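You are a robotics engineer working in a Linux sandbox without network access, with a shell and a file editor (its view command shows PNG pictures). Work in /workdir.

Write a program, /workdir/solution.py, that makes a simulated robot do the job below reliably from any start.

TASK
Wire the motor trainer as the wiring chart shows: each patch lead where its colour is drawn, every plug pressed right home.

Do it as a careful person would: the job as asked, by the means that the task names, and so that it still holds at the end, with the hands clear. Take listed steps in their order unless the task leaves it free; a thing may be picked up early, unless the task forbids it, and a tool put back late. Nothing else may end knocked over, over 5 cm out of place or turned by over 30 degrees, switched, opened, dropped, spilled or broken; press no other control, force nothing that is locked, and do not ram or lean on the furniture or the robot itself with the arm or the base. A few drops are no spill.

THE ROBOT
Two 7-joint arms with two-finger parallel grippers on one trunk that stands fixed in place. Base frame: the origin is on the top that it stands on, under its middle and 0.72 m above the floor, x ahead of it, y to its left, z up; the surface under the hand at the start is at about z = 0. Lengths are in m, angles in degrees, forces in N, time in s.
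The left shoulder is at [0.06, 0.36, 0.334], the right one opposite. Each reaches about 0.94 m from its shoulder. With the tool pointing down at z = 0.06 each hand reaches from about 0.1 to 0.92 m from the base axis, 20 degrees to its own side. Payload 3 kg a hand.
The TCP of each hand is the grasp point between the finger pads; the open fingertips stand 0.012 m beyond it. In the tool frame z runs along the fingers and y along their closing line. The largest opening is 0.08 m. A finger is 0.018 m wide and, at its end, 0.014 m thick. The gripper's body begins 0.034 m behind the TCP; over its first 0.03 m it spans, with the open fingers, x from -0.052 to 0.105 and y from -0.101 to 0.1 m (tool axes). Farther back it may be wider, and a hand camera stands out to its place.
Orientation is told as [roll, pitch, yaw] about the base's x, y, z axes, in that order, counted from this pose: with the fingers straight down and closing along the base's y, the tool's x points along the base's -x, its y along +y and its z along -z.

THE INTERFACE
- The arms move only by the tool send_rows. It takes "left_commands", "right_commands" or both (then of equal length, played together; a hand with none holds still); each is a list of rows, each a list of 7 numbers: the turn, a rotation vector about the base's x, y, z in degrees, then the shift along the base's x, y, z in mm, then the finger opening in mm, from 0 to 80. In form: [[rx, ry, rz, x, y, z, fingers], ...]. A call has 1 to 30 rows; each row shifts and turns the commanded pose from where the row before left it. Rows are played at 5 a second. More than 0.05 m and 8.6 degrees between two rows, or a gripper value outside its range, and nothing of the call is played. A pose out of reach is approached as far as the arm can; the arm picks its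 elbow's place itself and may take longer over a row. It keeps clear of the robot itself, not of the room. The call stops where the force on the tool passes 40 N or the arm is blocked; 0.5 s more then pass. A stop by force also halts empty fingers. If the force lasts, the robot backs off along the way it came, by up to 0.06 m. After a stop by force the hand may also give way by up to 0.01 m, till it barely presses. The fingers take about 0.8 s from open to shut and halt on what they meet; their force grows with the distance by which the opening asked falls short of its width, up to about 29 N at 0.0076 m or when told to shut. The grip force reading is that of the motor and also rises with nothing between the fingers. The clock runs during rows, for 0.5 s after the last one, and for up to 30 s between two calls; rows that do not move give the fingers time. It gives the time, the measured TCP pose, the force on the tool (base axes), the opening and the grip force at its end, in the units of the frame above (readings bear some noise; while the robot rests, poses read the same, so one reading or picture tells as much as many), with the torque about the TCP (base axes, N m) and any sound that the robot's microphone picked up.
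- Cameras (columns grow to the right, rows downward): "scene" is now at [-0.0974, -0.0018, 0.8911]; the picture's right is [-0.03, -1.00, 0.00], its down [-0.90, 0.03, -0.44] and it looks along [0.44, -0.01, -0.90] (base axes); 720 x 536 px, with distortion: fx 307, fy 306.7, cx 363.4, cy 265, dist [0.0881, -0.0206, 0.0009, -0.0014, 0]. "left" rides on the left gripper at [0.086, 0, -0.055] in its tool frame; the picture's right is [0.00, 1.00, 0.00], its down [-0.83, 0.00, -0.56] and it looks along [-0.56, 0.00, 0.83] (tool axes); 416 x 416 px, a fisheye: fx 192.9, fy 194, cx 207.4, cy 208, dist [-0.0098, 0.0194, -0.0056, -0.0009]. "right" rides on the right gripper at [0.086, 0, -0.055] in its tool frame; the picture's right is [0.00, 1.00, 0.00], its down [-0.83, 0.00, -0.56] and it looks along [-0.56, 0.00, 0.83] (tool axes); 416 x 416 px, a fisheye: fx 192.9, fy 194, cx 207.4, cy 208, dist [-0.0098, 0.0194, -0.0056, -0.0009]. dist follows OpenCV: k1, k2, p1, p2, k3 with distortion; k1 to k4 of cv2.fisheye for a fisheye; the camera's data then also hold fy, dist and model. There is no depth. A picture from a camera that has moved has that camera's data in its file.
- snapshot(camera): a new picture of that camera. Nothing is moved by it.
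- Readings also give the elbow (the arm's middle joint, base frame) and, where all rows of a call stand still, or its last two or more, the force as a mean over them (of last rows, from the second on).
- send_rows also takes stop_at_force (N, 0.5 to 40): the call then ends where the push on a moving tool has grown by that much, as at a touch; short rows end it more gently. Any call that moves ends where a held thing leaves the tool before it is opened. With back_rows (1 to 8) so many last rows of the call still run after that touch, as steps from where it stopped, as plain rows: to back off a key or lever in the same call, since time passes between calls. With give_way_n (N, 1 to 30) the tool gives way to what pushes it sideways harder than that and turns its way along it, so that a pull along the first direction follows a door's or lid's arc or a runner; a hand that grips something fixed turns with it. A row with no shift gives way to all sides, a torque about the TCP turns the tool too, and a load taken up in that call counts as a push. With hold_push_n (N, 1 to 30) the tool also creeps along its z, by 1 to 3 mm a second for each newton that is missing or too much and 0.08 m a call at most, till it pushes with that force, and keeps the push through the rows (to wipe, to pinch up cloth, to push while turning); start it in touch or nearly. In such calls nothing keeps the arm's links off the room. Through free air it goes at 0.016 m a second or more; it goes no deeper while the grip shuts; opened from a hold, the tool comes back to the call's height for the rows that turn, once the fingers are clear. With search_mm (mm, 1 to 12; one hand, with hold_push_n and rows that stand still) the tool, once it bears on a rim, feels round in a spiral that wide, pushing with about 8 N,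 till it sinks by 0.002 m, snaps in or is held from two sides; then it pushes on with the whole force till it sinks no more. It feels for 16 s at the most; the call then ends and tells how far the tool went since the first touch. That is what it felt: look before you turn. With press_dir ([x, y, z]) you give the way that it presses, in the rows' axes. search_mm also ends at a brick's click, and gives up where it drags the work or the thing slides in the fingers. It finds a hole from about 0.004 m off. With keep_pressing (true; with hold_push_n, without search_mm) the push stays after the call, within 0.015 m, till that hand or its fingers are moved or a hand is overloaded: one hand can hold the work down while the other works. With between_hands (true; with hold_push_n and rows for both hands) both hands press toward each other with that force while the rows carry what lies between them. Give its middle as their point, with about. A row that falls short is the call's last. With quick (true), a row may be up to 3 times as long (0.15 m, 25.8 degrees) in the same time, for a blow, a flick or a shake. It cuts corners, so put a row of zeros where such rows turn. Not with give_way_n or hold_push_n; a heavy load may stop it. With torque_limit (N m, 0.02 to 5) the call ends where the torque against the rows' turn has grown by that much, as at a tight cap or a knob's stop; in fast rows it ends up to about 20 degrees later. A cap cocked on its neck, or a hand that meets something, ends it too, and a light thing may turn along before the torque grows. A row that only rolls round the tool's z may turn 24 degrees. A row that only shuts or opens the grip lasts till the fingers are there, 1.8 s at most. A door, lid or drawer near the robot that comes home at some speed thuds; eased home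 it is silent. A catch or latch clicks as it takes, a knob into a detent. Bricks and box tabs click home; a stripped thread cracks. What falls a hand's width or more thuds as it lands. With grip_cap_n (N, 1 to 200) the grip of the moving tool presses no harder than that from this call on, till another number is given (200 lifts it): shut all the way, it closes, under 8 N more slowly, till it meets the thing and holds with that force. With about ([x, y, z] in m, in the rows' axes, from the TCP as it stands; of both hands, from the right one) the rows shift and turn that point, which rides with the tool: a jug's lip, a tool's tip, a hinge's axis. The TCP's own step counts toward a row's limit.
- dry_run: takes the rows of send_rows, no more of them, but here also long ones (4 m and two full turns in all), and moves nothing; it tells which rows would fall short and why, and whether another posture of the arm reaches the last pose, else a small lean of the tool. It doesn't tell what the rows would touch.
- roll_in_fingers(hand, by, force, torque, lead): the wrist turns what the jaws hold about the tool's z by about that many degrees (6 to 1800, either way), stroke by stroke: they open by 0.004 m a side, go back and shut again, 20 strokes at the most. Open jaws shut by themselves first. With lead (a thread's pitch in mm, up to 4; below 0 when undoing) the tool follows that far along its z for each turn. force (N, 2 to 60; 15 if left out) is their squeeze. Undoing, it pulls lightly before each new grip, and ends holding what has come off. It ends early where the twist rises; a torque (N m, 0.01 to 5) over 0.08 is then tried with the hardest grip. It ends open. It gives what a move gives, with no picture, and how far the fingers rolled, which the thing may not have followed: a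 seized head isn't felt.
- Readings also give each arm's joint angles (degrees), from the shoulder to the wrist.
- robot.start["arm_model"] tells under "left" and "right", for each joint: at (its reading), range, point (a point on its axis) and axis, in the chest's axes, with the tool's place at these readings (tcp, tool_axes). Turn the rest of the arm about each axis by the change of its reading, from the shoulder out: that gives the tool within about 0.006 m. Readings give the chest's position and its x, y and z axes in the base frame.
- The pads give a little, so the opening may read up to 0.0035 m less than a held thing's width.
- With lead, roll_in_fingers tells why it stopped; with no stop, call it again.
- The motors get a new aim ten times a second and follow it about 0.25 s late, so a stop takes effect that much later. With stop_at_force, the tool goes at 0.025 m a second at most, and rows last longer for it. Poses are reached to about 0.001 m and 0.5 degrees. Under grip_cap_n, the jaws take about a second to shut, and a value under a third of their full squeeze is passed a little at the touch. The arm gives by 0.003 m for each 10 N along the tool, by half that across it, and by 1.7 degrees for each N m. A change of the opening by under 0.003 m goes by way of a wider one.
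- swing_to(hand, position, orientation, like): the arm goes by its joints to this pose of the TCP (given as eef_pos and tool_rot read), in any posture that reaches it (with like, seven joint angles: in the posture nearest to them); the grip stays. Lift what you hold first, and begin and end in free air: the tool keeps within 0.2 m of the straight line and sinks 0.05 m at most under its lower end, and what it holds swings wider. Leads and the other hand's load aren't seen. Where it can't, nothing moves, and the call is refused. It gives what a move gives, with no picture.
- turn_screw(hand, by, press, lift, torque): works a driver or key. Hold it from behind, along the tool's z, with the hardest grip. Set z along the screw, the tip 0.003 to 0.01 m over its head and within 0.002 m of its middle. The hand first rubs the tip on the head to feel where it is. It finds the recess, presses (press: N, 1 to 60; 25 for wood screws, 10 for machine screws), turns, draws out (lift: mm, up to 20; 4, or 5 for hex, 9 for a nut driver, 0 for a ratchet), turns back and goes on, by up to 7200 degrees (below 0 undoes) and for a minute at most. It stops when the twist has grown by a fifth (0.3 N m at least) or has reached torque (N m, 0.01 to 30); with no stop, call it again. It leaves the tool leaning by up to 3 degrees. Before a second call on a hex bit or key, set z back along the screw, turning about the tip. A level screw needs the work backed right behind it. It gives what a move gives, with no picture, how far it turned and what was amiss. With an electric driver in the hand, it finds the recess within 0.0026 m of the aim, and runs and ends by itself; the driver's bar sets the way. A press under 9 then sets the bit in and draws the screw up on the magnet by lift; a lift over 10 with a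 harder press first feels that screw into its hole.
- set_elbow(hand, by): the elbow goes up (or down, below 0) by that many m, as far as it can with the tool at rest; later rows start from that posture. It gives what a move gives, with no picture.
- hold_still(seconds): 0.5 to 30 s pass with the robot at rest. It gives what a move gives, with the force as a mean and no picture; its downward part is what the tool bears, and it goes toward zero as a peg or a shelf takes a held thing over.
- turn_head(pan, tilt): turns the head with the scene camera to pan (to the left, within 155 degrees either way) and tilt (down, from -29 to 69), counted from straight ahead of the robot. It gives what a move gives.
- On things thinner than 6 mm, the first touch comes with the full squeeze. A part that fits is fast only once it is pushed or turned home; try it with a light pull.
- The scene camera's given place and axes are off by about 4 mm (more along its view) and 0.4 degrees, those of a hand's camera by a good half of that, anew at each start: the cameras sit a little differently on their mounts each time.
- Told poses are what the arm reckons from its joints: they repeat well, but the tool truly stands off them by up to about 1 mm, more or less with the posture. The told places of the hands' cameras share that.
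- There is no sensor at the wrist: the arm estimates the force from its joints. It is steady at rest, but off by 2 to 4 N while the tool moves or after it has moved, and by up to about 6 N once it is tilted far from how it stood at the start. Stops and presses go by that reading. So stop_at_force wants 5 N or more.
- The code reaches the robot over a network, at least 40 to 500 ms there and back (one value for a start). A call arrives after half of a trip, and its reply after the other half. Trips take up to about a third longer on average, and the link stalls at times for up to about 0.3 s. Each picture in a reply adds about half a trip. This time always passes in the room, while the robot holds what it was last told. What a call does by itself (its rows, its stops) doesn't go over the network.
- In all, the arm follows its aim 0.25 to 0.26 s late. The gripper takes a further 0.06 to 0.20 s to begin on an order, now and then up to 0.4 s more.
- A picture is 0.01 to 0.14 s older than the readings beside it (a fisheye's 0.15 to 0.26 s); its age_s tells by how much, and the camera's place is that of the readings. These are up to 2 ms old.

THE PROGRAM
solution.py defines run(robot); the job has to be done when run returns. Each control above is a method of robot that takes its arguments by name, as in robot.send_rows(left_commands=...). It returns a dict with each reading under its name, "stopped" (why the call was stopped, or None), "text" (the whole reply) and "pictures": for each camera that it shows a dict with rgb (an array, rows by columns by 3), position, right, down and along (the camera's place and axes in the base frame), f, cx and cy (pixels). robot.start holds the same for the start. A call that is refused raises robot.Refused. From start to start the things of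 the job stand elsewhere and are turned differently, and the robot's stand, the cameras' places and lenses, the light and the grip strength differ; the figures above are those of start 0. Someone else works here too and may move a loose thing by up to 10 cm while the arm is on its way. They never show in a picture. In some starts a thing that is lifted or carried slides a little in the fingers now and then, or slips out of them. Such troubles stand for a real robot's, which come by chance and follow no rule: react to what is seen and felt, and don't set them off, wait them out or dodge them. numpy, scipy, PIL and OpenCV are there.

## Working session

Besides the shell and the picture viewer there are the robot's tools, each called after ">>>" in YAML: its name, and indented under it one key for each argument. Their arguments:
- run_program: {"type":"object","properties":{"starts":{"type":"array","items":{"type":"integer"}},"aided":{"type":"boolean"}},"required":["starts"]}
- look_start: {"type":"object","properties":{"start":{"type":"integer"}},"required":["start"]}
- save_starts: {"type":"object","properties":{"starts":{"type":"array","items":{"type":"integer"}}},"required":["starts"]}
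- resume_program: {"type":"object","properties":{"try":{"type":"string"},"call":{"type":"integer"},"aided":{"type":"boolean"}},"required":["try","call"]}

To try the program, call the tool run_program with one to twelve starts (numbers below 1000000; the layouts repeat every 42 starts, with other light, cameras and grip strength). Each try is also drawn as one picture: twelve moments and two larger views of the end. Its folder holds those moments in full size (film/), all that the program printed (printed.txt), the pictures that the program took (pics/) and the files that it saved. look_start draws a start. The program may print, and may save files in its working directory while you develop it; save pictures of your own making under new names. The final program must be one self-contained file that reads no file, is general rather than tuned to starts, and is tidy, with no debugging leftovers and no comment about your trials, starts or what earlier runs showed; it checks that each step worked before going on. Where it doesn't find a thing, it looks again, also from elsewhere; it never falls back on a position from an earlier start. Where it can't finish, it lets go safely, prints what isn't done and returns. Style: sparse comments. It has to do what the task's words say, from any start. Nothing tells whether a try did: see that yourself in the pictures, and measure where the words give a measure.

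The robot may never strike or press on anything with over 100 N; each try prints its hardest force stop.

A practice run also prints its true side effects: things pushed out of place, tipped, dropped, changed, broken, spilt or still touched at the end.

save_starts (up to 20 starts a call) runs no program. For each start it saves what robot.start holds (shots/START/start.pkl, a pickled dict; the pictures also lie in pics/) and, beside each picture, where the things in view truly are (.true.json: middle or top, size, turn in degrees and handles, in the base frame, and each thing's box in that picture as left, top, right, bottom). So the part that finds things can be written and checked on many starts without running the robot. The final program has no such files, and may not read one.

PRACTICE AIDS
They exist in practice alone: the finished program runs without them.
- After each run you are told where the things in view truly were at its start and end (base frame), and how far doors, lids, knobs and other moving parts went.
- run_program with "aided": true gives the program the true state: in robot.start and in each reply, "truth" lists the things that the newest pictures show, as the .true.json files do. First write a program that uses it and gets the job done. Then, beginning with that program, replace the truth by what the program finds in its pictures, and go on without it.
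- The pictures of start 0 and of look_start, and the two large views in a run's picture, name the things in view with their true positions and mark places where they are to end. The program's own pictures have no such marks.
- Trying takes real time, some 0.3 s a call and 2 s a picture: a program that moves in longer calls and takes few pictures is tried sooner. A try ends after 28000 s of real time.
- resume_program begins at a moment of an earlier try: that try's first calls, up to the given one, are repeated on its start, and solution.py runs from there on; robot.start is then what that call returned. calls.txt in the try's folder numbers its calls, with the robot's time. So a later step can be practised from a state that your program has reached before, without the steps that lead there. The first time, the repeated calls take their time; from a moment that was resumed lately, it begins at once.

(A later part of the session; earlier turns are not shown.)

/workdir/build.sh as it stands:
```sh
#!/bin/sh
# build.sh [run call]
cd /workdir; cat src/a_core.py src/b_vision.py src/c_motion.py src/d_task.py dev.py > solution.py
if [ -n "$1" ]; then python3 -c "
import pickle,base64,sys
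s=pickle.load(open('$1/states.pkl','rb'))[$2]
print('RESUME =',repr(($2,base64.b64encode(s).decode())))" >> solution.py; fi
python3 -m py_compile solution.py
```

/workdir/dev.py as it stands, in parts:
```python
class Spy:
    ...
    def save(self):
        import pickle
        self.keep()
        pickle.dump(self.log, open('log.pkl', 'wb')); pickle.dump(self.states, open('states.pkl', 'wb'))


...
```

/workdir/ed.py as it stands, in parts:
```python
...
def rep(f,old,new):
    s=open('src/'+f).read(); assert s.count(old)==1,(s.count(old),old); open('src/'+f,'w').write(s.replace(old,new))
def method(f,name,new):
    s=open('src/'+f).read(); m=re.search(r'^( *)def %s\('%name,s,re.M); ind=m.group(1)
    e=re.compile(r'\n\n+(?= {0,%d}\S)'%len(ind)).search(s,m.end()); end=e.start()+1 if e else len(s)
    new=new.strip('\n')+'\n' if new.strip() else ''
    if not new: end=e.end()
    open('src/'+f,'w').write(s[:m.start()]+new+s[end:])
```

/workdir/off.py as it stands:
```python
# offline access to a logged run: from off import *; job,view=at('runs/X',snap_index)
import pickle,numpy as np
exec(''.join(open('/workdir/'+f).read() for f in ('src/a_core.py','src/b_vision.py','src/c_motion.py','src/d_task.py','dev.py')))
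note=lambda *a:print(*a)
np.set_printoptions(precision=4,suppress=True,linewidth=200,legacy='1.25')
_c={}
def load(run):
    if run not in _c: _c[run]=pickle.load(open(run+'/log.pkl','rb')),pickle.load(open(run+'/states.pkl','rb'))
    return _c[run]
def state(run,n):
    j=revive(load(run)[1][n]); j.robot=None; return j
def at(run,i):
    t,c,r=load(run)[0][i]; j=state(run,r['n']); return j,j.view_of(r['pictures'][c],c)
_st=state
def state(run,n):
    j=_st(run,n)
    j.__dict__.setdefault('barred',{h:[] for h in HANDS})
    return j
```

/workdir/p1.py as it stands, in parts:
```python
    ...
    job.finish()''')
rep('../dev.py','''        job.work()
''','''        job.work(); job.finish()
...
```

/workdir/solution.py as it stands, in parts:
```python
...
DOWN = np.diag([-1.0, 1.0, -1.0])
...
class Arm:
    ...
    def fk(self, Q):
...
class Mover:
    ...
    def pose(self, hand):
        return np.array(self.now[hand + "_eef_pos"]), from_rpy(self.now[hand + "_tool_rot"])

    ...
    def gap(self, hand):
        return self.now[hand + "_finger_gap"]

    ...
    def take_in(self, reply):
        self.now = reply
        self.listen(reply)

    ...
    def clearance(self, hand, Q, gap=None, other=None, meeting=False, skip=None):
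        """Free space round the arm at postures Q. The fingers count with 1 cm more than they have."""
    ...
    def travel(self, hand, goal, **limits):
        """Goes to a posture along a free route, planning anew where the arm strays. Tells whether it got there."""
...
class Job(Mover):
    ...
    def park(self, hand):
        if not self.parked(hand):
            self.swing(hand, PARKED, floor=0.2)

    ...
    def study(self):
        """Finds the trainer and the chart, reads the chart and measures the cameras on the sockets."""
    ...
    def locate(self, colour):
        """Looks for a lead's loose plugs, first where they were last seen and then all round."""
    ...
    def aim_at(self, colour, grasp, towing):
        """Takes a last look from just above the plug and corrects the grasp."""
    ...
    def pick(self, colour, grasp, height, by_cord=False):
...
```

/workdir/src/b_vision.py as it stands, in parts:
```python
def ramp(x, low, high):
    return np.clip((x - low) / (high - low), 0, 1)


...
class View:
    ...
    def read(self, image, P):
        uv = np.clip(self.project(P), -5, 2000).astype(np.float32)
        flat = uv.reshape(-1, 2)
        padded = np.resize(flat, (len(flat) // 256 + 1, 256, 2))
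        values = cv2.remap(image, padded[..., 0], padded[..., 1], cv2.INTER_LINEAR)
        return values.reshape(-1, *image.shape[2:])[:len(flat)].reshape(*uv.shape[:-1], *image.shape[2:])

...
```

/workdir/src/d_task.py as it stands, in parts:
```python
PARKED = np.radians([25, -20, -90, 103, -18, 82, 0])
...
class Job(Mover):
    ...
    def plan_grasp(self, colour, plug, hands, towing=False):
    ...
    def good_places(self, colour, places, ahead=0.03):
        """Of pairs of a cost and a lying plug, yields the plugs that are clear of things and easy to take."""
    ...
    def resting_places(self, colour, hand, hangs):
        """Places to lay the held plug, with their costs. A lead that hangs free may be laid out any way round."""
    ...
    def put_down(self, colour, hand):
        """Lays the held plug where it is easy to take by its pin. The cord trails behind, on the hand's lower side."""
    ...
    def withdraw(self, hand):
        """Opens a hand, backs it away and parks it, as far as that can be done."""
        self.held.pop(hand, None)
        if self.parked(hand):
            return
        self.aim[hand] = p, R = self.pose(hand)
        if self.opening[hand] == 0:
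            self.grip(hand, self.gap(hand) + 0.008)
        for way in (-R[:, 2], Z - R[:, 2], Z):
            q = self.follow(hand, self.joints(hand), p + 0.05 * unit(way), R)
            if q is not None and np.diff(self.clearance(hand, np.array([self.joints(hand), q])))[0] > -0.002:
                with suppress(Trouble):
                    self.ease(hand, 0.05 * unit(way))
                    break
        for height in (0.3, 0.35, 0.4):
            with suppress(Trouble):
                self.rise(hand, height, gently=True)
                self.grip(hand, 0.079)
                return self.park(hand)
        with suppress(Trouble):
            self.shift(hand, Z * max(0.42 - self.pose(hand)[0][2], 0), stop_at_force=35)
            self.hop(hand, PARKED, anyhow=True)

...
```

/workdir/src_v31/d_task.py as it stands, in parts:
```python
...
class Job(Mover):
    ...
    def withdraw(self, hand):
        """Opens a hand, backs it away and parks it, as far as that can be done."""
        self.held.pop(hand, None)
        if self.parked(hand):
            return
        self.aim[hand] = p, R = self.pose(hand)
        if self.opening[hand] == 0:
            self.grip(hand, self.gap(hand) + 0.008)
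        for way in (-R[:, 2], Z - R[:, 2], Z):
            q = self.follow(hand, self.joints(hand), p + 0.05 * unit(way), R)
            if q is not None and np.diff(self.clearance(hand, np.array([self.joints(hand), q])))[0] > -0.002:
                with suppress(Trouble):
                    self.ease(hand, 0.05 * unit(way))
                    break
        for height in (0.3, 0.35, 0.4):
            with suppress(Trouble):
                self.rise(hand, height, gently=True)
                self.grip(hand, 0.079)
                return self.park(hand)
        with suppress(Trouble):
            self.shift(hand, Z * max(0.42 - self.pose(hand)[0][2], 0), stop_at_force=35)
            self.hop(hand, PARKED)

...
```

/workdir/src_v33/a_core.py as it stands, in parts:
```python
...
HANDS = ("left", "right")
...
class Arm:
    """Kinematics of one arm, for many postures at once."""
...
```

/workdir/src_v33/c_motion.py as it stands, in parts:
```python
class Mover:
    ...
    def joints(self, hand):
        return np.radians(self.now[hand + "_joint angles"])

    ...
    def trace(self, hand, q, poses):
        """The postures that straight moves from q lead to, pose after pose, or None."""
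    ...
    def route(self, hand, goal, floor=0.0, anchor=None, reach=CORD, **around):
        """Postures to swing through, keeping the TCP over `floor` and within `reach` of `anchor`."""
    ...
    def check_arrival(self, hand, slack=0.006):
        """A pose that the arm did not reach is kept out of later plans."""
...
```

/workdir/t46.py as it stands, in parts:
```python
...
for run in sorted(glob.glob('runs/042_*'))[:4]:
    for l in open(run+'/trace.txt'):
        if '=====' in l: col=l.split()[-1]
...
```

```bash
cd /workdir && python3 - <<'EOF'
from off import *
import glob,re
allq=[]
for d in sorted(glob.glob('runs/04[03-6]_start*')+glob.glob('runs/039_start*')):
    try: log,st=load(d)
    except Exception as e: continue
    seen=set()
    for l in open(d+'/trace.txt'):
        if 'REFUSED' in l:
            n=int(l[1:].split()[0]); h='left' if "'left'" in l else 'right'
            like=np.round(eval(l[l.index('{'):])['like'])
            if n in seen: continue
            seen.add(n)
            j=state(d,n); print(d[5:],n,l.split()[5][:22],np.round(np.degrees(j.joints(h))),'->',like)
    for t,c,r in log:
        if t=='aim_at':
            j=state(d,r['n']); allq.append(np.r_[np.degrees(j.joints(c)),int(d.split('start')[1]),r['n']])
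    import off; off._c.clear()
allq=np.array(allq); np.save('/tmp/allq.npy',allq)
print(len(allq)); print(np.round(allq[(allq[:,5]<12)|(np.abs(allq[:,4])>120)]))
EOF
```

```text
039_start37 486 hand_over>swing [-43.  24. 110. 109.   9. 116.  30.] -> [-20. -26.  59. 117.  29. 124. -14.]
039_start37 491 hand_over>swing [-56.  32. 118. 121.   6. 108.  29.] -> [ 17. -34.  11. 146.  56.  58. -63.]
039_start37 750 hand_over>swing [ 65.  38.  28.  35. -27. 110. -89.] -> [ 18.  -8.   0. 110.  51.  95.  92.]
039_start39 448 insert>draw_in>swing [ 12.   9.  -3. 138.  48.  82.  48.] -> [ -86.   20.  107.  162.  -13.   77. -117.]
039_start39 453 insert>draw_in>swing [  15.   -7.   12.  162.    4.   75. -134.] -> [ -71.   54.   97.  164.  -72.   57. -180.]
039_start39 513 insert>draw_in>swing [ 32.  -6.  -5. 150.  64.  60.  52.] -> [ -52.   15.   92.  137.    1.   89. -103.]
039_start39 518 insert>draw_in>swing [  34.   -0.    5.  136.   10.   91. -114.] -> [ -71.   54.   97.  164.  -72.   57. -165.]
039_start39 524 recover>put_down>swing [  26.   -8.   15.  162.    9.   34. -179.] -> [ 51.  20. -12. 142. 117. -29. -38.]
039_start50 694 recover>put_down>swing [  19.   21.   32.  117. -128.   11.  -28.] -> [ 36.  35.  20. 114. -67.   7.  55.]
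039_start50 726 hand_over>swing [ 45.   8. -22. 162.  17.  12. 110.] -> [  20.   -4.    6.  149.   55.   57. -104.]
043_start1 277 FIRST>recover>put_down [ 15. -16.  11. 124.  42.  88.  52.] -> [ 64.  49.  18.  27.  -6. 134.  14.]
043_start1 330 FIRST>recover>put_down [ 21. -21.  13. 128.  47.  65.  78.] -> [ 67.  37.  30.  50. -46. 109. -70.]
043_start37 213 FIRST>hand_over>swing> [-57.  52. 145. 137. -17.  92.  71.] -> [-39.   0.  77.  95.  27. 125. -13.]
043_start37 233 FIRST>recover>put_down [ 18. -20.   2. 127.  45.  80.  62.] -> [ 65.  41.  26.  45. -47. 104. -80.]
044_start76 362 put_down>travel><genex [ -65.   14.   90.  158.  -21.   48. -110.] -> [ -78.   41.   93.  161.  -68.   45. -173.]
044_start76 1890 put_down>travel><genex [104.  16. -78. 160.  11.  12.  60.] -> [ -48.  -14.   71.  150.    4.   68. -174.]
044_start79 481 hand_over>swing>travel [-63.  42. 139. 129. -19.  89.  56.] -> [-26.  -2.  68.  94.  31. 108.  -7.]
045_start42 371 hand_over>swing>travel [ 49.   6.  -4. 165. 105.  -8. -55.] -> [ 45. -41.  -7. 160.  51.  34. -38.]
045_start46 475 hand_over>swing>travel [  63.   51.   23.   46.  -26.   81. -118.] -> [ 20.   0.   8. 113.  61.  85.  85.]
045_start52 213 put_down>travel><genex [ -40.   24.   60.  141.  -23.   56. -103.] -> [ -82.   45.   95.  165.  -71.   48. -189.]
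046_start48 157 hand_over>swing>travel [ 60.  52.  24.  56. -27.  77. -81.] -> [ 19. -17.  15. 134.  73.  59.  94.]
046_start48 263 hand_over>swing>travel [ -56.   11.   38.  163. -121.   -3.   69.] -> [-12.  -8.  17. 155.  11.  61. -59.]
046_start48 515 hand_over>swing>travel [ -43.   -9.   13.  159. -155.  -26.  104.] -> [  1. -34.   2. 151. -27.  44.  -8.]
046_start48 548 hand_over>swing>travel [ -81.  -10.   28.  160. -147.  -29.   75.] -> [-16. -38.  29. 151. -26.  48.   5.]
046_start59 753 hand_over>swing>travel [ -30.    6.   21.  163. -131.    1.  -55.] -> [  -4.    1.   24.  146.   27.   60. -115.]
046_start59 851 insert>trail>travel><g [ 28.   7.  16. 104.  50.  68.  64.] -> [ 65.  53.  18.  32. -17.  66.  15.]
046_start61 599 hand_over>swing>travel [-12. -12.  25. 171. -13.  28. -45.] -> [ -16.    6.   25.  149.   68.   51. -155.]
046_start72 362 hand_over>swing>travel [-28.  26. 115. 112.  -1.  90.  67.] -> [-10.  -9.  62. 102.  30. 101.  -0.]
046_start72 569 put_down>travel><genex [ 36.  26.  39. 116.  11.  62.  26.] -> [ 54.  34.  23. 109. -65.  49. -60.]
558
[[  -0.    5.   10.  164.   -4.   11.  -67.   34.  617.]
 [   9.    3.    1.  167.   -2.   10.  -66.   35.  127.]
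 [   8.    4.    1.  166.   -7.   11.  -68.   35.  353.]
 [  -3.    5.    7.  165.   -4.   11.  -70.   35.  642.]
 [   3.    5.    7.  164.   -5.   11. -109.   35.  767.]
 [   8.    4.   -2.  166.   11.   10.  -77.   36.  264.]
 [  -4.    4.   13.  165.   -4.   11.  -73.   36.  475.]
 [  32.    2.  -15.  168.  128.   -2. -118.   36.  523.]
 [  52.   29.   27.  131.   43.    4.   62.   37.  288.]
 [ -11.    6.   10.  163.   -8.   12.  -84.   39.  202.]
 [  -3.    6.    9.  163.   -2.   11.  -85.   39.  668.]
 [  -2.    5.    8.  164.   -1.   11. -114.   43.  444.]
 [  30.    5.  -18.  165.    8.   11.  -67.   43.  694.]
 [  10.    3.   -3.  167.    0.    9.  -64.   50.   98.]
 [   5.    6.    9.  164.    2.   10.  -83.   44.  696.]
 [   0.    5.    4.  165.   -3.   11.  -86.   45.  359.]
 [  51.   12.  -31.  158.    3.    7. -136.   45.  468.]
 [  -7.    6.   12.  162.   -7.   12.  -84.   45.  603.]
 [  -9.    5.   10.  163.   -6.   11.  -67.   56.  252.]
 [  53.   27.   15.  132.  -23.    7.   81.   60.   81.]
 [   2.    5.    2.  164.   -6.   11.  -94.   60.  140.]
 [  14.   -1.   14.  171.   72.    9.   63.   60.  247.]
 [  14.   -1.   14.  171.   73.    8.   62.   60.  253.]
 [  57.    8.   10.  159.   13.   12.   93.   76.   75.]
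 [  37.    5.   -3.  164.    9.   11.   84.   76.  356.]
 [   8.    6.   13.  163.   -5.   11.   19.   76.  602.]
 [  -1.    6.   10.  162.  -13.   11. -108.   76.  860.]
 [  37.    6.  -28.  162.    4.   12.   68.   76. 1541.]
 [  -1.    6.   20.  163.  -10.   12. -116.   76. 1781.]
 [  74.   16.  -49.  158.   14.    7.   57.   76. 1885.]
 [   2.   10.   13.  157.  -19.   11. -131.   77.  238.]
 [   2.    4.    6.  165.   -1.   10.  -63.   77.  482.]
 [  25.    5.  -13.  164.  -16.   10.  -87.   77.  704.]
 [   2.    6.    4.  162.  -15.   12.  -88.   79.  333.]
 [   3.    4.    4.  165.   -3.   10.  -78.   79.  660.]
 [  67.   18.  -51.  157.    6.    8.   70.   81.  239.]
 [  -4.    4.    8.  165.   -1.   10.  -90.   81.  717.]
 [  -3.    4.    9.  165.   -3.   11.  -50.   42.  213.]
 [  46.    4.  -14.  165.    6.   12.   37.   42.  261.]
 [  61.    6.  -16.  168.   90.   -6.  -40.   42.  366.]
 [   4.    4.   -0.  166.    0.   10. -100.   46.  522.]
 [  14.    4.   16.  166.   -2.   11.   51.   46.  572.]
 [  -4.    6.   10.  163.   -6.   11.  -80.   47.  244.]
 [ -18.   10.   15.  154. -116.    7.  -54.   51.  118.]
 [  -2.    4.    8.  166.   -3.   10.  -81.   51.  547.]
 [   6.    4.   -1.  167.    8.   10.  -93.   52.  525.]
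 [  64.   13.  -26.  152.  117.    1. -101.   52.  620.]
 [  96.   18.  -63.  157.  158.   20.   37.   52.  624.]
 [  71.   14.  -34.  151.  125.    3. -109.   52.  628.]
 [  -2.    5.   10.  164.   -4.   11.  -73.   54.  572.]
 [  44.    6.  -19.  164.    6.   10.   66.   54.  657.]
 [  30.    4.   -2.  166.    3.   11.   28.   55.   51.]
 [  -4.    5.    8.  164.   -4.   11.  -87.   55.  527.]
 [  49.    6.  -14.  167.   89.   -4.  -50.   55.  574.]
 [ -28.   28.   48.  146.  -23.   10. -169.   58.  340.]
 [  84.   12.  -42.  160.    5.    7.   54.   58.  431.]
 [ -11.    4.    6.  166.   -6.   10.  -98.   58.  743.]
 [   2.    7.   14.  162.   -5.   11.  -78.   64.  658.]
 [ -46.    7.   28.  166. -105.   -5.   52.   48.  258.]
 [  64.    6.  -17.  163.    8.   10.   30.   48.  409.]
 [ -67.    5.   24.  170. -105.   -7.   38.   48.  510.]
 [ -87.    6.   22.  169. -123.   -9.   37.   48.  543.]
 [   7.    2.   -3.  169.   -2.    9.  -70.   49.  238.]
 [   3.    5.    7.  164.   -4.   11. -102.   49.  639.]
 [  -2.    5.    8.  165.    1.   10.  -82.   57.  588.]
 [  52.    5.  -19.  164.    8.   12.  -43.   59.  389.]
 [ -29.    4.   18.  164. -123.   -0.  -65.   59.  748.]
 [  10.   -1.  -16.  171.  114.    1. -118.   59.  832.]
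 [  -5.    3.    6.  167.   -5.   10.  -74.   61.   98.]
 [  32.   16.  -20.  151.   -9.    4. -140.   62.  301.]
 [   3.    4.   -0.  165.   -2.   10.  -84.   62.  684.]
 [ -10.    7.   19.  162.    8.   10.  -74.   65.  300.]
 [  10.    0.   -8.  170.  -56.   10.  -60.   65.  532.]
 [ -10.    4.   20.  166.   -1.   10.  -71.   65.  709.]
 [  22.    6.   -1.  163. -124.   41.  -12.   72.  422.]
 [ -13.    5.   25.  166.    6.    9.  -81.   72.  494.]
 [   6.    2.    7.  166.  -62.   11.  -62.   72.  913.]
 [  12.    7.   15.  162.  -14.   11. -141.   85.  139.]
 [   0.    6.    9.  162.   -4.   12. -101.   85.  519.]
 [  -2.    7.   13.  161.  -13.   12. -111.   85.  720.]]
```

```bash
cd /workdir && cat > /tmp/t1.py <<'EOF'
from off import *
import off
old=Arm.awkwardness
def new(self,Q): return old(self,Q)+2*ramp(np.degrees(Q[:,5]),9,2)
for run,n,col in (('046_start48',258,'black'),('046_start48',506,'yellow'),('046_start48',543,'yellow'),('046_start59',748,None),('046_start59',832,None),('045_start42',366,None),('045_start52',620,None),('045_start55',574,None),('046_start72',422,None),('045_start51',118,None)):
    d='runs/'+run; j=state(d,n)
    L=open(d+'/trace.txt').read().split('\n')
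    col=[l.split()[-1] for l in L if '=====' in l and int(l[1:].split()[0])<=n][-1]
    print(run,n,col,[l[:70] for l in L if ' cost ' in l and int(l[1:].split()[0])<=n][-1])
    for name,f in (('old',old),('new',new)):
        Arm.awkwardness=f
        for plug in j.loose[col]:
            out=[]
            for tow in (False,True):
                for h in HANDS:
                    g=j.plan_grasp(col,plug,[h],tow)
                    out.append('%s%s:'%('T' if tow else '',h[0])+('-' if g is None else '%.1f(%d,%d)'%(g.cost,*np.degrees(g.q[4:6]))))
            print('   ',name,plug.face[:2],*out)
    off._c.clear()
EOF
PYTHONPATH=. python3 /tmp/t1.py
```

```text
Traceback (most recent call last):
  File "/tmp/t1.py", line 1, in <module>
    from off import *
  File "/workdir/off.py", line 3, in <module>
    exec(''.join(open('/workdir/'+f).read() for f in ('src/a_core.py','src/b_vision.py','src/c_motion.py','src/d_task.py','dev.py')))
    ~~~~^^^^^^^^^^^^^^^^^^^^^^^^^^^^^^^^^^^^^^^^^^^^^^^^^^^^^^^^^^^^^^^^^^^^^^^^^^^^^^^^^^^^^^^^^^^^^^^^^^^^^^^^^^^^^^^^^^^^^^^^^^^^^
  File "<string>", line 10, in <module>
ModuleNotFoundError: No module named 'cv2'
```

```bash
cd /workdir && python3 - < /tmp/t1.py
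```

```text
046_start48 258 black [253 457s 529r] cost 1.7722949544538373 GND
    old [0.3424 0.3214] l:1.4(-102,-4) r:2.8(-1,47) Tl:1.5(-105,-3) Tr:2.2(-10,50)
    new [0.3424 0.3214] l:1.5(-102,-4) r:2.8(-1,47) Tl:1.6(-105,-3) Tr:2.2(-10,50)
046_start48 506 yellow [502 897s 1109r] cost 2.8774585332065445 PWM
    old [0.312  0.4191] l:2.4(-122,-5) r:- Tl:2.7(106,4) Tr:-
    old [0.3031 0.3922] l:2.8(-106,-5) r:- Tl:3.1(119,2) Tr:-
    new [0.312  0.4191] l:2.4(-122,-5) r:- Tl:2.7(106,4) Tr:-
    new [0.3031 0.3922] l:3.7(136,8) r:- Tl:3.1(119,2) Tr:-
046_start48 543 yellow [536 963s 1178r] cost 2.2898731958508898 PWM
    old [0.2496 0.367 ] l:- r:- Tl:2.7(10,50) Tr:-
    old [0.2471 0.4766] l:1.7(-130,-8) r:- Tl:1.6(-128,-7) Tr:-
    new [0.2496 0.367 ] l:- r:- Tl:2.7(10,50) Tr:-
    new [0.2471 0.4766] l:2.3(-130,-8) r:- Tl:1.9(-128,-7) Tr:-
046_start59 748 black [741 1618s 1716r] cost 1.9403016945898615 GND
    old [0.316  0.3256] l:1.5(-122,0) r:2.3(-10,50) Tl:2.1(-137,0) Tr:2.1(-10,49)
    new [0.316  0.3256] l:1.5(-122,0) r:2.3(-10,50) Tl:2.1(-137,0) Tr:2.1(-10,49)
046_start59 832 yellow [828 1801s 1881r] cost 2.408652915452927 PWM
    old [0.2885 0.4586] l:2.0(115,0) r:- Tl:1.7(115,1) Tr:-
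    old [0.2902 0.4272] l:2.2(120,0) r:- Tl:1.7(119,1) Tr:-
    new [0.2885 0.4586] l:2.0(115,0) r:- Tl:1.7(115,1) Tr:-
    new [0.2902 0.4272] l:2.2(120,0) r:- Tl:1.7(119,1) Tr:-
045_start42 366 black [361 659s 604r] cost 1.9576101884070285 0 V
    old [0.3368 0.2588] l:1.7(91,-5) r:2.0(-11,41) Tl:2.0(98,-5) Tr:2.3(-10,43)
    old [0.3397 0.2294] l:3.8(66,-6) r:3.9(-11,38) Tl:2.1(91,-6) Tr:2.1(-11,40)
    new [0.3368 0.2588] l:2.3(14,34) r:2.0(-11,41) Tl:2.3(12,25) Tr:2.3(-10,43)
    new [0.3397 0.2294] l:4.2(15,24) r:3.9(-11,38) Tl:2.2(13,26) Tr:2.1(-11,40)
045_start52 620 green [615 1146s 1146r] cost 2.8945059962848334 M1
    old [ 0.4136 -0.2136] l:3.7(-23,42) r:2.3(117,1) Tl:3.6(-25,42) Tr:3.0(132,5)
    old [ 0.4209 -0.2241] l:- r:- Tl:- Tr:-
    new [ 0.4136 -0.2136] l:3.7(-23,42) r:2.3(117,1) Tl:3.6(-25,42) Tr:3.0(132,5)
    new [ 0.4209 -0.2241] l:- r:- Tl:- Tr:-
045_start55 574 orange [570 1165s 1052r] cost 1.857352114921867 ENC
    old [ 0.3567 -0.3284] l:2.7(-11,51) r:1.8(117,-2) Tl:3.4(-17,45) Tr:2.0(6,25)
    old [ 0.3587 -0.2987] l:2.4(-10,48) r:1.7(89,-4) Tl:2.8(-9,50) Tr:1.9(94,-3)
    new [ 0.3567 -0.3284] l:2.7(-11,51) r:1.8(117,-2) Tl:3.4(-17,45) Tr:2.0(6,25)
    new [ 0.3587 -0.2987] l:2.4(-10,48) r:2.2(7,25) Tl:2.8(-9,50) Tr:2.1(8,27)
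046_start72 422 red [414 778s 1002r] cost 5.346094296522342 None
    old [0.4337 0.302 ] l:- r:- Tl:3.0(-124,41) Tr:3.9(-101,33)
    new [0.4337 0.302 ] l:- r:- Tl:3.0(-124,41) Tr:3.9(-101,33)
045_start51 118 red [110 168s 160r] cost 4.029822418765146 V+
    old [0.4111 0.3129] l:3.6(-116,7) r:4.9(-15,42) Tl:3.3(-3,10) Tr:4.5(-9,52)
    new [0.4111 0.3129] l:3.6(-116,7) r:4.9(-15,42) Tl:3.5(-85,3) Tr:4.5(-9,52)
```

```bash
cd /workdir && python3 - <<'EOF'
from off import *
import glob,off
cases=[]
for d in ['runs/046_start48','runs/046_start59','runs/046_start61','runs/046_start72','runs/045_start42','runs/045_start46','runs/045_start52','runs/044_start79']:
    seen={}
    for l in open(d+'/trace.txt'):
        if 'REFUSED' in l:
            n=int(l[1:].split()[0]); h='left' if "'left'" in l else 'right'
            like=np.round(eval(l[l.index('{'):])['like'],1)
            seen[n]=seen.get(n,0)+1
            if seen[n] not in (1,3,7): continue
            j=state(d,n); cases.append((d[5:]+'_%d'%n,h,np.round(np.degrees(j.joints(h)),1).tolist(),like.tolist()))
    off._c.clear()
open('exp2.txt','w').write('CASES = '+repr(cases)+'''
def FIRST(job):
    job.study()
    def sw(h, q):
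        (p,), (R,) = job.arms[h].fk(q[None])[:2]
        try:
            job.take_in(job.robot.swing_to(hand=h, position=p.tolist(), orientation=Rotation.from_matrix(R @ DOWN).as_euler("xyz", degrees=True).tolist(), like=np.degrees(q).tolist()))
            job.aim[h] = job.pose(h)
            return True
        except job.robot.Refused:
            return False
    job.park("right")
    for name, h, a, b in CASES:
        a, b = np.radians(a), np.radians(b); h = "left"
        if min(job.clearance(h, np.array([a, b]))) < 0.003:
            print(name, "skipped"); continue
        try:
            if not job.travel(h, a, floor=0.17):
                s = job.joints(h)
                if not all(sw(h, s + t * (a - s)) for t in (0.2, 0.4, 0.6, 0.8, 1)):
                    print(name, "start not reached"); continue
        except Trouble as t:
            print(name, t); continue
        off = np.degrees(job.joints(h) - a).round()
        if sw(h, b):
            print(name, "direct ok", off); continue
        out = []
        for t in (0.25, 0.5, 0.75, 1):
            q = a + t * (b - a)
            out.append((sw(h, q), int(np.degrees(np.abs(job.joints(h) - q).max()))))
        print(name, off, out)
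''')
print(len(cases))
EOF
./build.sh; cat exp2.txt >> solution.py; python3 -m py_compile solution.py
```

```text
15
```

>>> run_program:
  starts: [48]

```text
start 48: the program ran to its end; ended at 207 s after 84 calls; force stops 0; side effects: none; picture: runs/047_start48/film.png
truly, at the start (base frame, m): red patch lead middle [0.248, 0.217, 0.022]; red banana plug middle [0.17, 0.177, 0.006], turned -57.0 degrees; red banana plug middle [0.186, 0.152, 0.006], turned -57.0 degrees; black patch lead middle [0.354, 0.296, 0.003]; black banana plug middle [0.27, 0.338, 0.006], turned -107.0 degrees; black banana plug middle [0.261, 0.309, 0.006], turned -107.0 degrees; yellow patch lead middle [0.404, 0.373, 0.003]; yellow banana plug middle [0.323, 0.419, 0.006], turned -110.0 degrees; yellow banana plug middle [0.313, 0.391, 0.006], turned -110.0 degrees; blue patch lead middle [0.296, -0.033, 0.003]; blue banana plug middle [0.203, -0.022, 0.006], turned -86.0 degrees; blue banana plug middle [0.205, -0.052, 0.006], turned -86.0 degrees; green patch lead middle [0.434, -0.107, 0.003]; green banana plug middle [0.34, -0.106, 0.006], turned -82.0 degrees; green banana plug middle [0.345, -0.136, 0.006], turned -82.0 degrees; orange patch lead middle [0.442, -0.261, 0.002]
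truly, at the end (base frame, m): red patch lead middle [0.248, 0.217, 0.022]; red banana plug middle [0.17, 0.177, 0.006], turned -57.0 degrees; red banana plug middle [0.186, 0.152, 0.006], turned -57.0 degrees; black patch lead middle [0.354, 0.296, 0.003]; black banana plug middle [0.27, 0.338, 0.006], turned -107.0 degrees; black banana plug middle [0.261, 0.309, 0.006], turned -107.0 degrees; yellow patch lead middle [0.404, 0.373, 0.003]; yellow banana plug middle [0.323, 0.419, 0.006], turned -110.0 degrees; yellow banana plug middle [0.313, 0.391, 0.006], turned -110.0 degrees; blue patch lead middle [0.296, -0.033, 0.003]; blue banana plug middle [0.203, -0.022, 0.006], turned -86.0 degrees; blue banana plug middle [0.205, -0.052, 0.006], turned -86.0 degrees; green patch lead middle [0.434, -0.107, 0.003]; green banana plug middle [0.34, -0.106, 0.006], turned -82.0 degrees; green banana plug middle [0.345, -0.136, 0.006], turned -82.0 degrees; orange patch lead middle [0.442, -0.261, 0.002]
046_start48_157 direct ok [ 1.  0. -2. -0.  1.  0. -0.]
046_start48_263 direct ok [ 0. -0. -0.  0.  1.  0. -1.]
046_start48_515 direct ok [-1.  0.  1.  0.  0. -0. -1.]
046_start48_515 direct ok [-2. -0.  2.  0.  1.  0. -1.]
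046_start48_515 [-5. -0.  4.  0.  2. -0. -2.] [(True, 2), (True, 0), (True, 2), (True, 6)]
046_start48_548 direct ok [ 1.  0. -0. -0. -1.  0.  1.]
046_start59_753 direct ok [ 3.  0. -2. -0. -1. -0.  1.]
046_start59_851 direct ok [-4.  0.  4. -0. -1. -0.  0.]
046_start61_599 direct ok [-0. -0.  0.  0.  0. -0. -0.]
046_start72_362 direct ok [-0. -0. -0. -0.  0.  0. -0.]
046_start72_569 direct ok [-0.  0.  0. -0. -0.  0.  0.]
045_start42_371 direct ok [-3. -1.  3.  2. -6.  0.  6.]
045_start46_475 direct ok [-0. -1. -0.  1.  0. -0.  0.]
045_start52_213 [ 1. -1. -1.  0.  1. -0. -1.] [(True, 0), (True, 0), (True, 0), (False, 21)]
044_start79_481 direct ok [ 2.  1. -1.  0. -1.  0.  1.]
```

```bash
cd /workdir && python3 - <<'EOF'
s=open('exp2.txt').read()
s=s.replace('''    job.study()
''','''    job.study()
    job.locate("blue")
    grasp = min(filter(None, [job.plan_grasp("blue", p, ["left"]) for p in job.loose["blue"]]), key=lambda g: g.cost)
    job.pick("blue", job.aim_at("blue", grasp, False), 0.44)
''').replace('''print(name, "direct ok", off)''','''print(name, "direct ok", off, job.gap(h))''')
open('exp2.txt','w').write(s)
EOF
./build.sh; cat exp2.txt >> solution.py; python3 -m py_compile solution.py
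```

```text
(no output)
```

>>> run_program:
  starts: [48]

```text
start 48: the program ran to its end; ended at 279 s after 192 calls; force stops 0; side effects: blue patch lead b is still touched; picture: runs/048_start48/film.png
truly, at the start (base frame, m): red patch lead middle [0.248, 0.217, 0.022]; red banana plug middle [0.17, 0.177, 0.006], turned -57.0 degrees; red banana plug middle [0.186, 0.152, 0.006], turned -57.0 degrees; black patch lead middle [0.354, 0.296, 0.003]; black banana plug middle [0.27, 0.338, 0.006], turned -107.0 degrees; black banana plug middle [0.261, 0.309, 0.006], turned -107.0 degrees; yellow patch lead middle [0.404, 0.373, 0.003]; yellow banana plug middle [0.323, 0.419, 0.006], turned -110.0 degrees; yellow banana plug middle [0.313, 0.391, 0.006], turned -110.0 degrees; blue patch lead middle [0.296, -0.033, 0.003]; blue banana plug middle [0.203, -0.022, 0.006], turned -86.0 degrees; blue banana plug middle [0.205, -0.052, 0.006], turned -86.0 degrees; green patch lead middle [0.434, -0.107, 0.003]; green banana plug middle [0.34, -0.106, 0.006], turned -82.0 degrees; green banana plug middle [0.345, -0.136, 0.006], turned -82.0 degrees; orange patch lead middle [0.442, -0.261, 0.002]
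truly, at the end (base frame, m): red patch lead middle [0.248, 0.217, 0.022]; red banana plug middle [0.17, 0.177, 0.006], turned -57.0 degrees; red banana plug middle [0.186, 0.152, 0.006], turned -57.0 degrees; black patch lead middle [0.354, 0.296, 0.003]; black banana plug middle [0.27, 0.338, 0.006], turned -106.0 degrees; black banana plug middle [0.261, 0.309, 0.006], turned -107.0 degrees; yellow patch lead middle [0.405, 0.374, 0.003]; yellow banana plug middle [0.323, 0.419, 0.006], turned -110.0 degrees; yellow banana plug middle [0.313, 0.391, 0.006], turned -110.0 degrees; blue patch lead middle [0.355, -0.119, 0.377]; blue banana plug middle [0.374, -0.124, 0.22], turned 52.0 degrees; blue banana plug middle [0.342, -0.064, 0.503], turned -137.0 degrees; green patch lead middle [0.438, -0.103, 0.003]; green banana plug middle [0.353, -0.048, 0.006], turned -117.0 degrees; green banana plug middle [0.345, -0.132, 0.006], turned -86.0 degrees; orange patch lead middle [0.442, -0.261, 0.002]
046_start48_157 [-1.  0.  2. -0. -1.  0.  1.] [(True, 1), (True, 0), (True, 3), (True, 2)]
046_start48_263 [ 7. -0. -6. -1. -5. -1.  6.] [(True, 1), (True, 9), (True, 3), (True, 0)]
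046_start48_515 [-36.  -5.  30.   3.  16.  -4. -19.] [(True, 4), (True, 0), (True, 0), (True, 0)]
046_start48_515 [-33.  -5.  29.   2.  15.  -3. -17.] [(True, 0), (True, 0), (True, 0), (True, 0)]
046_start48_515 [-32.  -4.  28.   3.  15.  -3. -18.] [(False, 49), (False, 117), (False, 185), (False, 253)]
046_start48_548 [-1. -0.  1.  0.  0. -0. -1.] [(True, 8), (True, 2), (True, 0), (True, 1)]
046_start59_753 [-1. -0.  1.  0.  1.  0. -1.] [(True, 0), (True, 3), (True, 7), (True, 10)]
046_start59_851 [-6.  0.  7.  0. -0. -0. -0.] [(True, 2), (True, 0), (True, 1), (True, 6)]
046_start61_599 [-0. -0.  0.  0.  1.  0. -0.] [(True, 3), (True, 8), (True, 9), (True, 1)]
046_start72_362 [ 1.  0. -0. -0. -0.  0.  0.] [(True, 0), (True, 1), (True, 12), (True, 5)]
046_start72_569 [-0. -0.  0.  0.  0. -0.  0.] [(True, 0), (True, 0), (True, 0), (True, 1)]
045_start42_371 [ 1.  0. -1.  0. -1. -0.  1.] [(True, 1), (True, 0), (True, 0), (True, 0)]
045_start46_475 [ 1. -0. -2.  0.  2. -0. -1.] [(True, 0), (True, 1), (True, 0), (True, 3)]
045_start52_213 [ 1. -1. -1.  0.  1. -0. -0.] [(True, 0), (True, 0), (True, 0), (False, 22)]
044_start79_481 [ 2.  1. -1.  0. -1.  0.  1.] [(True, 1), (True, 1), (True, 1), (True, 1)]
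```

```bash
cd /workdir && cat > /tmp/e2.py <<'EOF'
from ed import *
method('c_motion.py','hop','''
    def swing_once(self, hand, q):
        (p,), (R,) = self.arms[hand].fk(q[None])[:2]
        angles = Rotation.from_matrix(R @ DOWN).as_euler("xyz", degrees=True)
        try:
            self.take_in(self.robot.swing_to(hand=hand, position=p.tolist(), orientation=angles.tolist(),
                                             like=np.degrees(q).tolist()))
        except self.robot.Refused:
            return False
        self.aim[hand] = (p, R)
        self.check_arrival(hand)
        return True

    def hop(self, hand, q):
        """Swings to a posture; with a load the robot may only agree to that step by step. Tells whether it went."""
        steps = np.linspace(self.joints(hand), q, 5)[1:]
        return self.swing_once(hand, q) or all(self.swing_once(hand, step) for step in steps)
''')
rep('d_task.py','self.hop(hand, PARKED, anyhow=True)','self.hop(hand, PARKED)')
rep('../dev.py',"'hop', ","'hop', 'swing_once', '<genexpr>', ")
EOF
python3 - < /tmp/e2.py; python3 - <<'EOF'
from off import *
j=state('runs/046_start48',553); h='left'
j.aim[h]=j.pose(h)
print(j.loose['yellow'], j.held)
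pl=list(j.resting_places('yellow',h,True)); print(len(pl))
g=list(j.good_places('yellow',pl)); print(len(g),[p.face[:2] for p in g[:5]])
class Done(Exception): pass
def tr(hand,q,**k):
    r=j.route(hand,q,**k); print('route',r is not None,np.degrees(q)); return False
j.travel=tr
try: j.put_down('yellow',h)
except Trouble as t: print(t)
EOF
```

```text
[<off.Plug object at 0x7fed4c3a6650>] {'left': <off.Plug object at 0x7fed4c2c9a70>}
16
10 [array([0.4265, 0.4484]), array([0.4167, 0.3291]), array([0.377, 0.324]), array([0.3404, 0.3771]), array([0.3318, 0.4037])]
no place to lay the yellow plug
```

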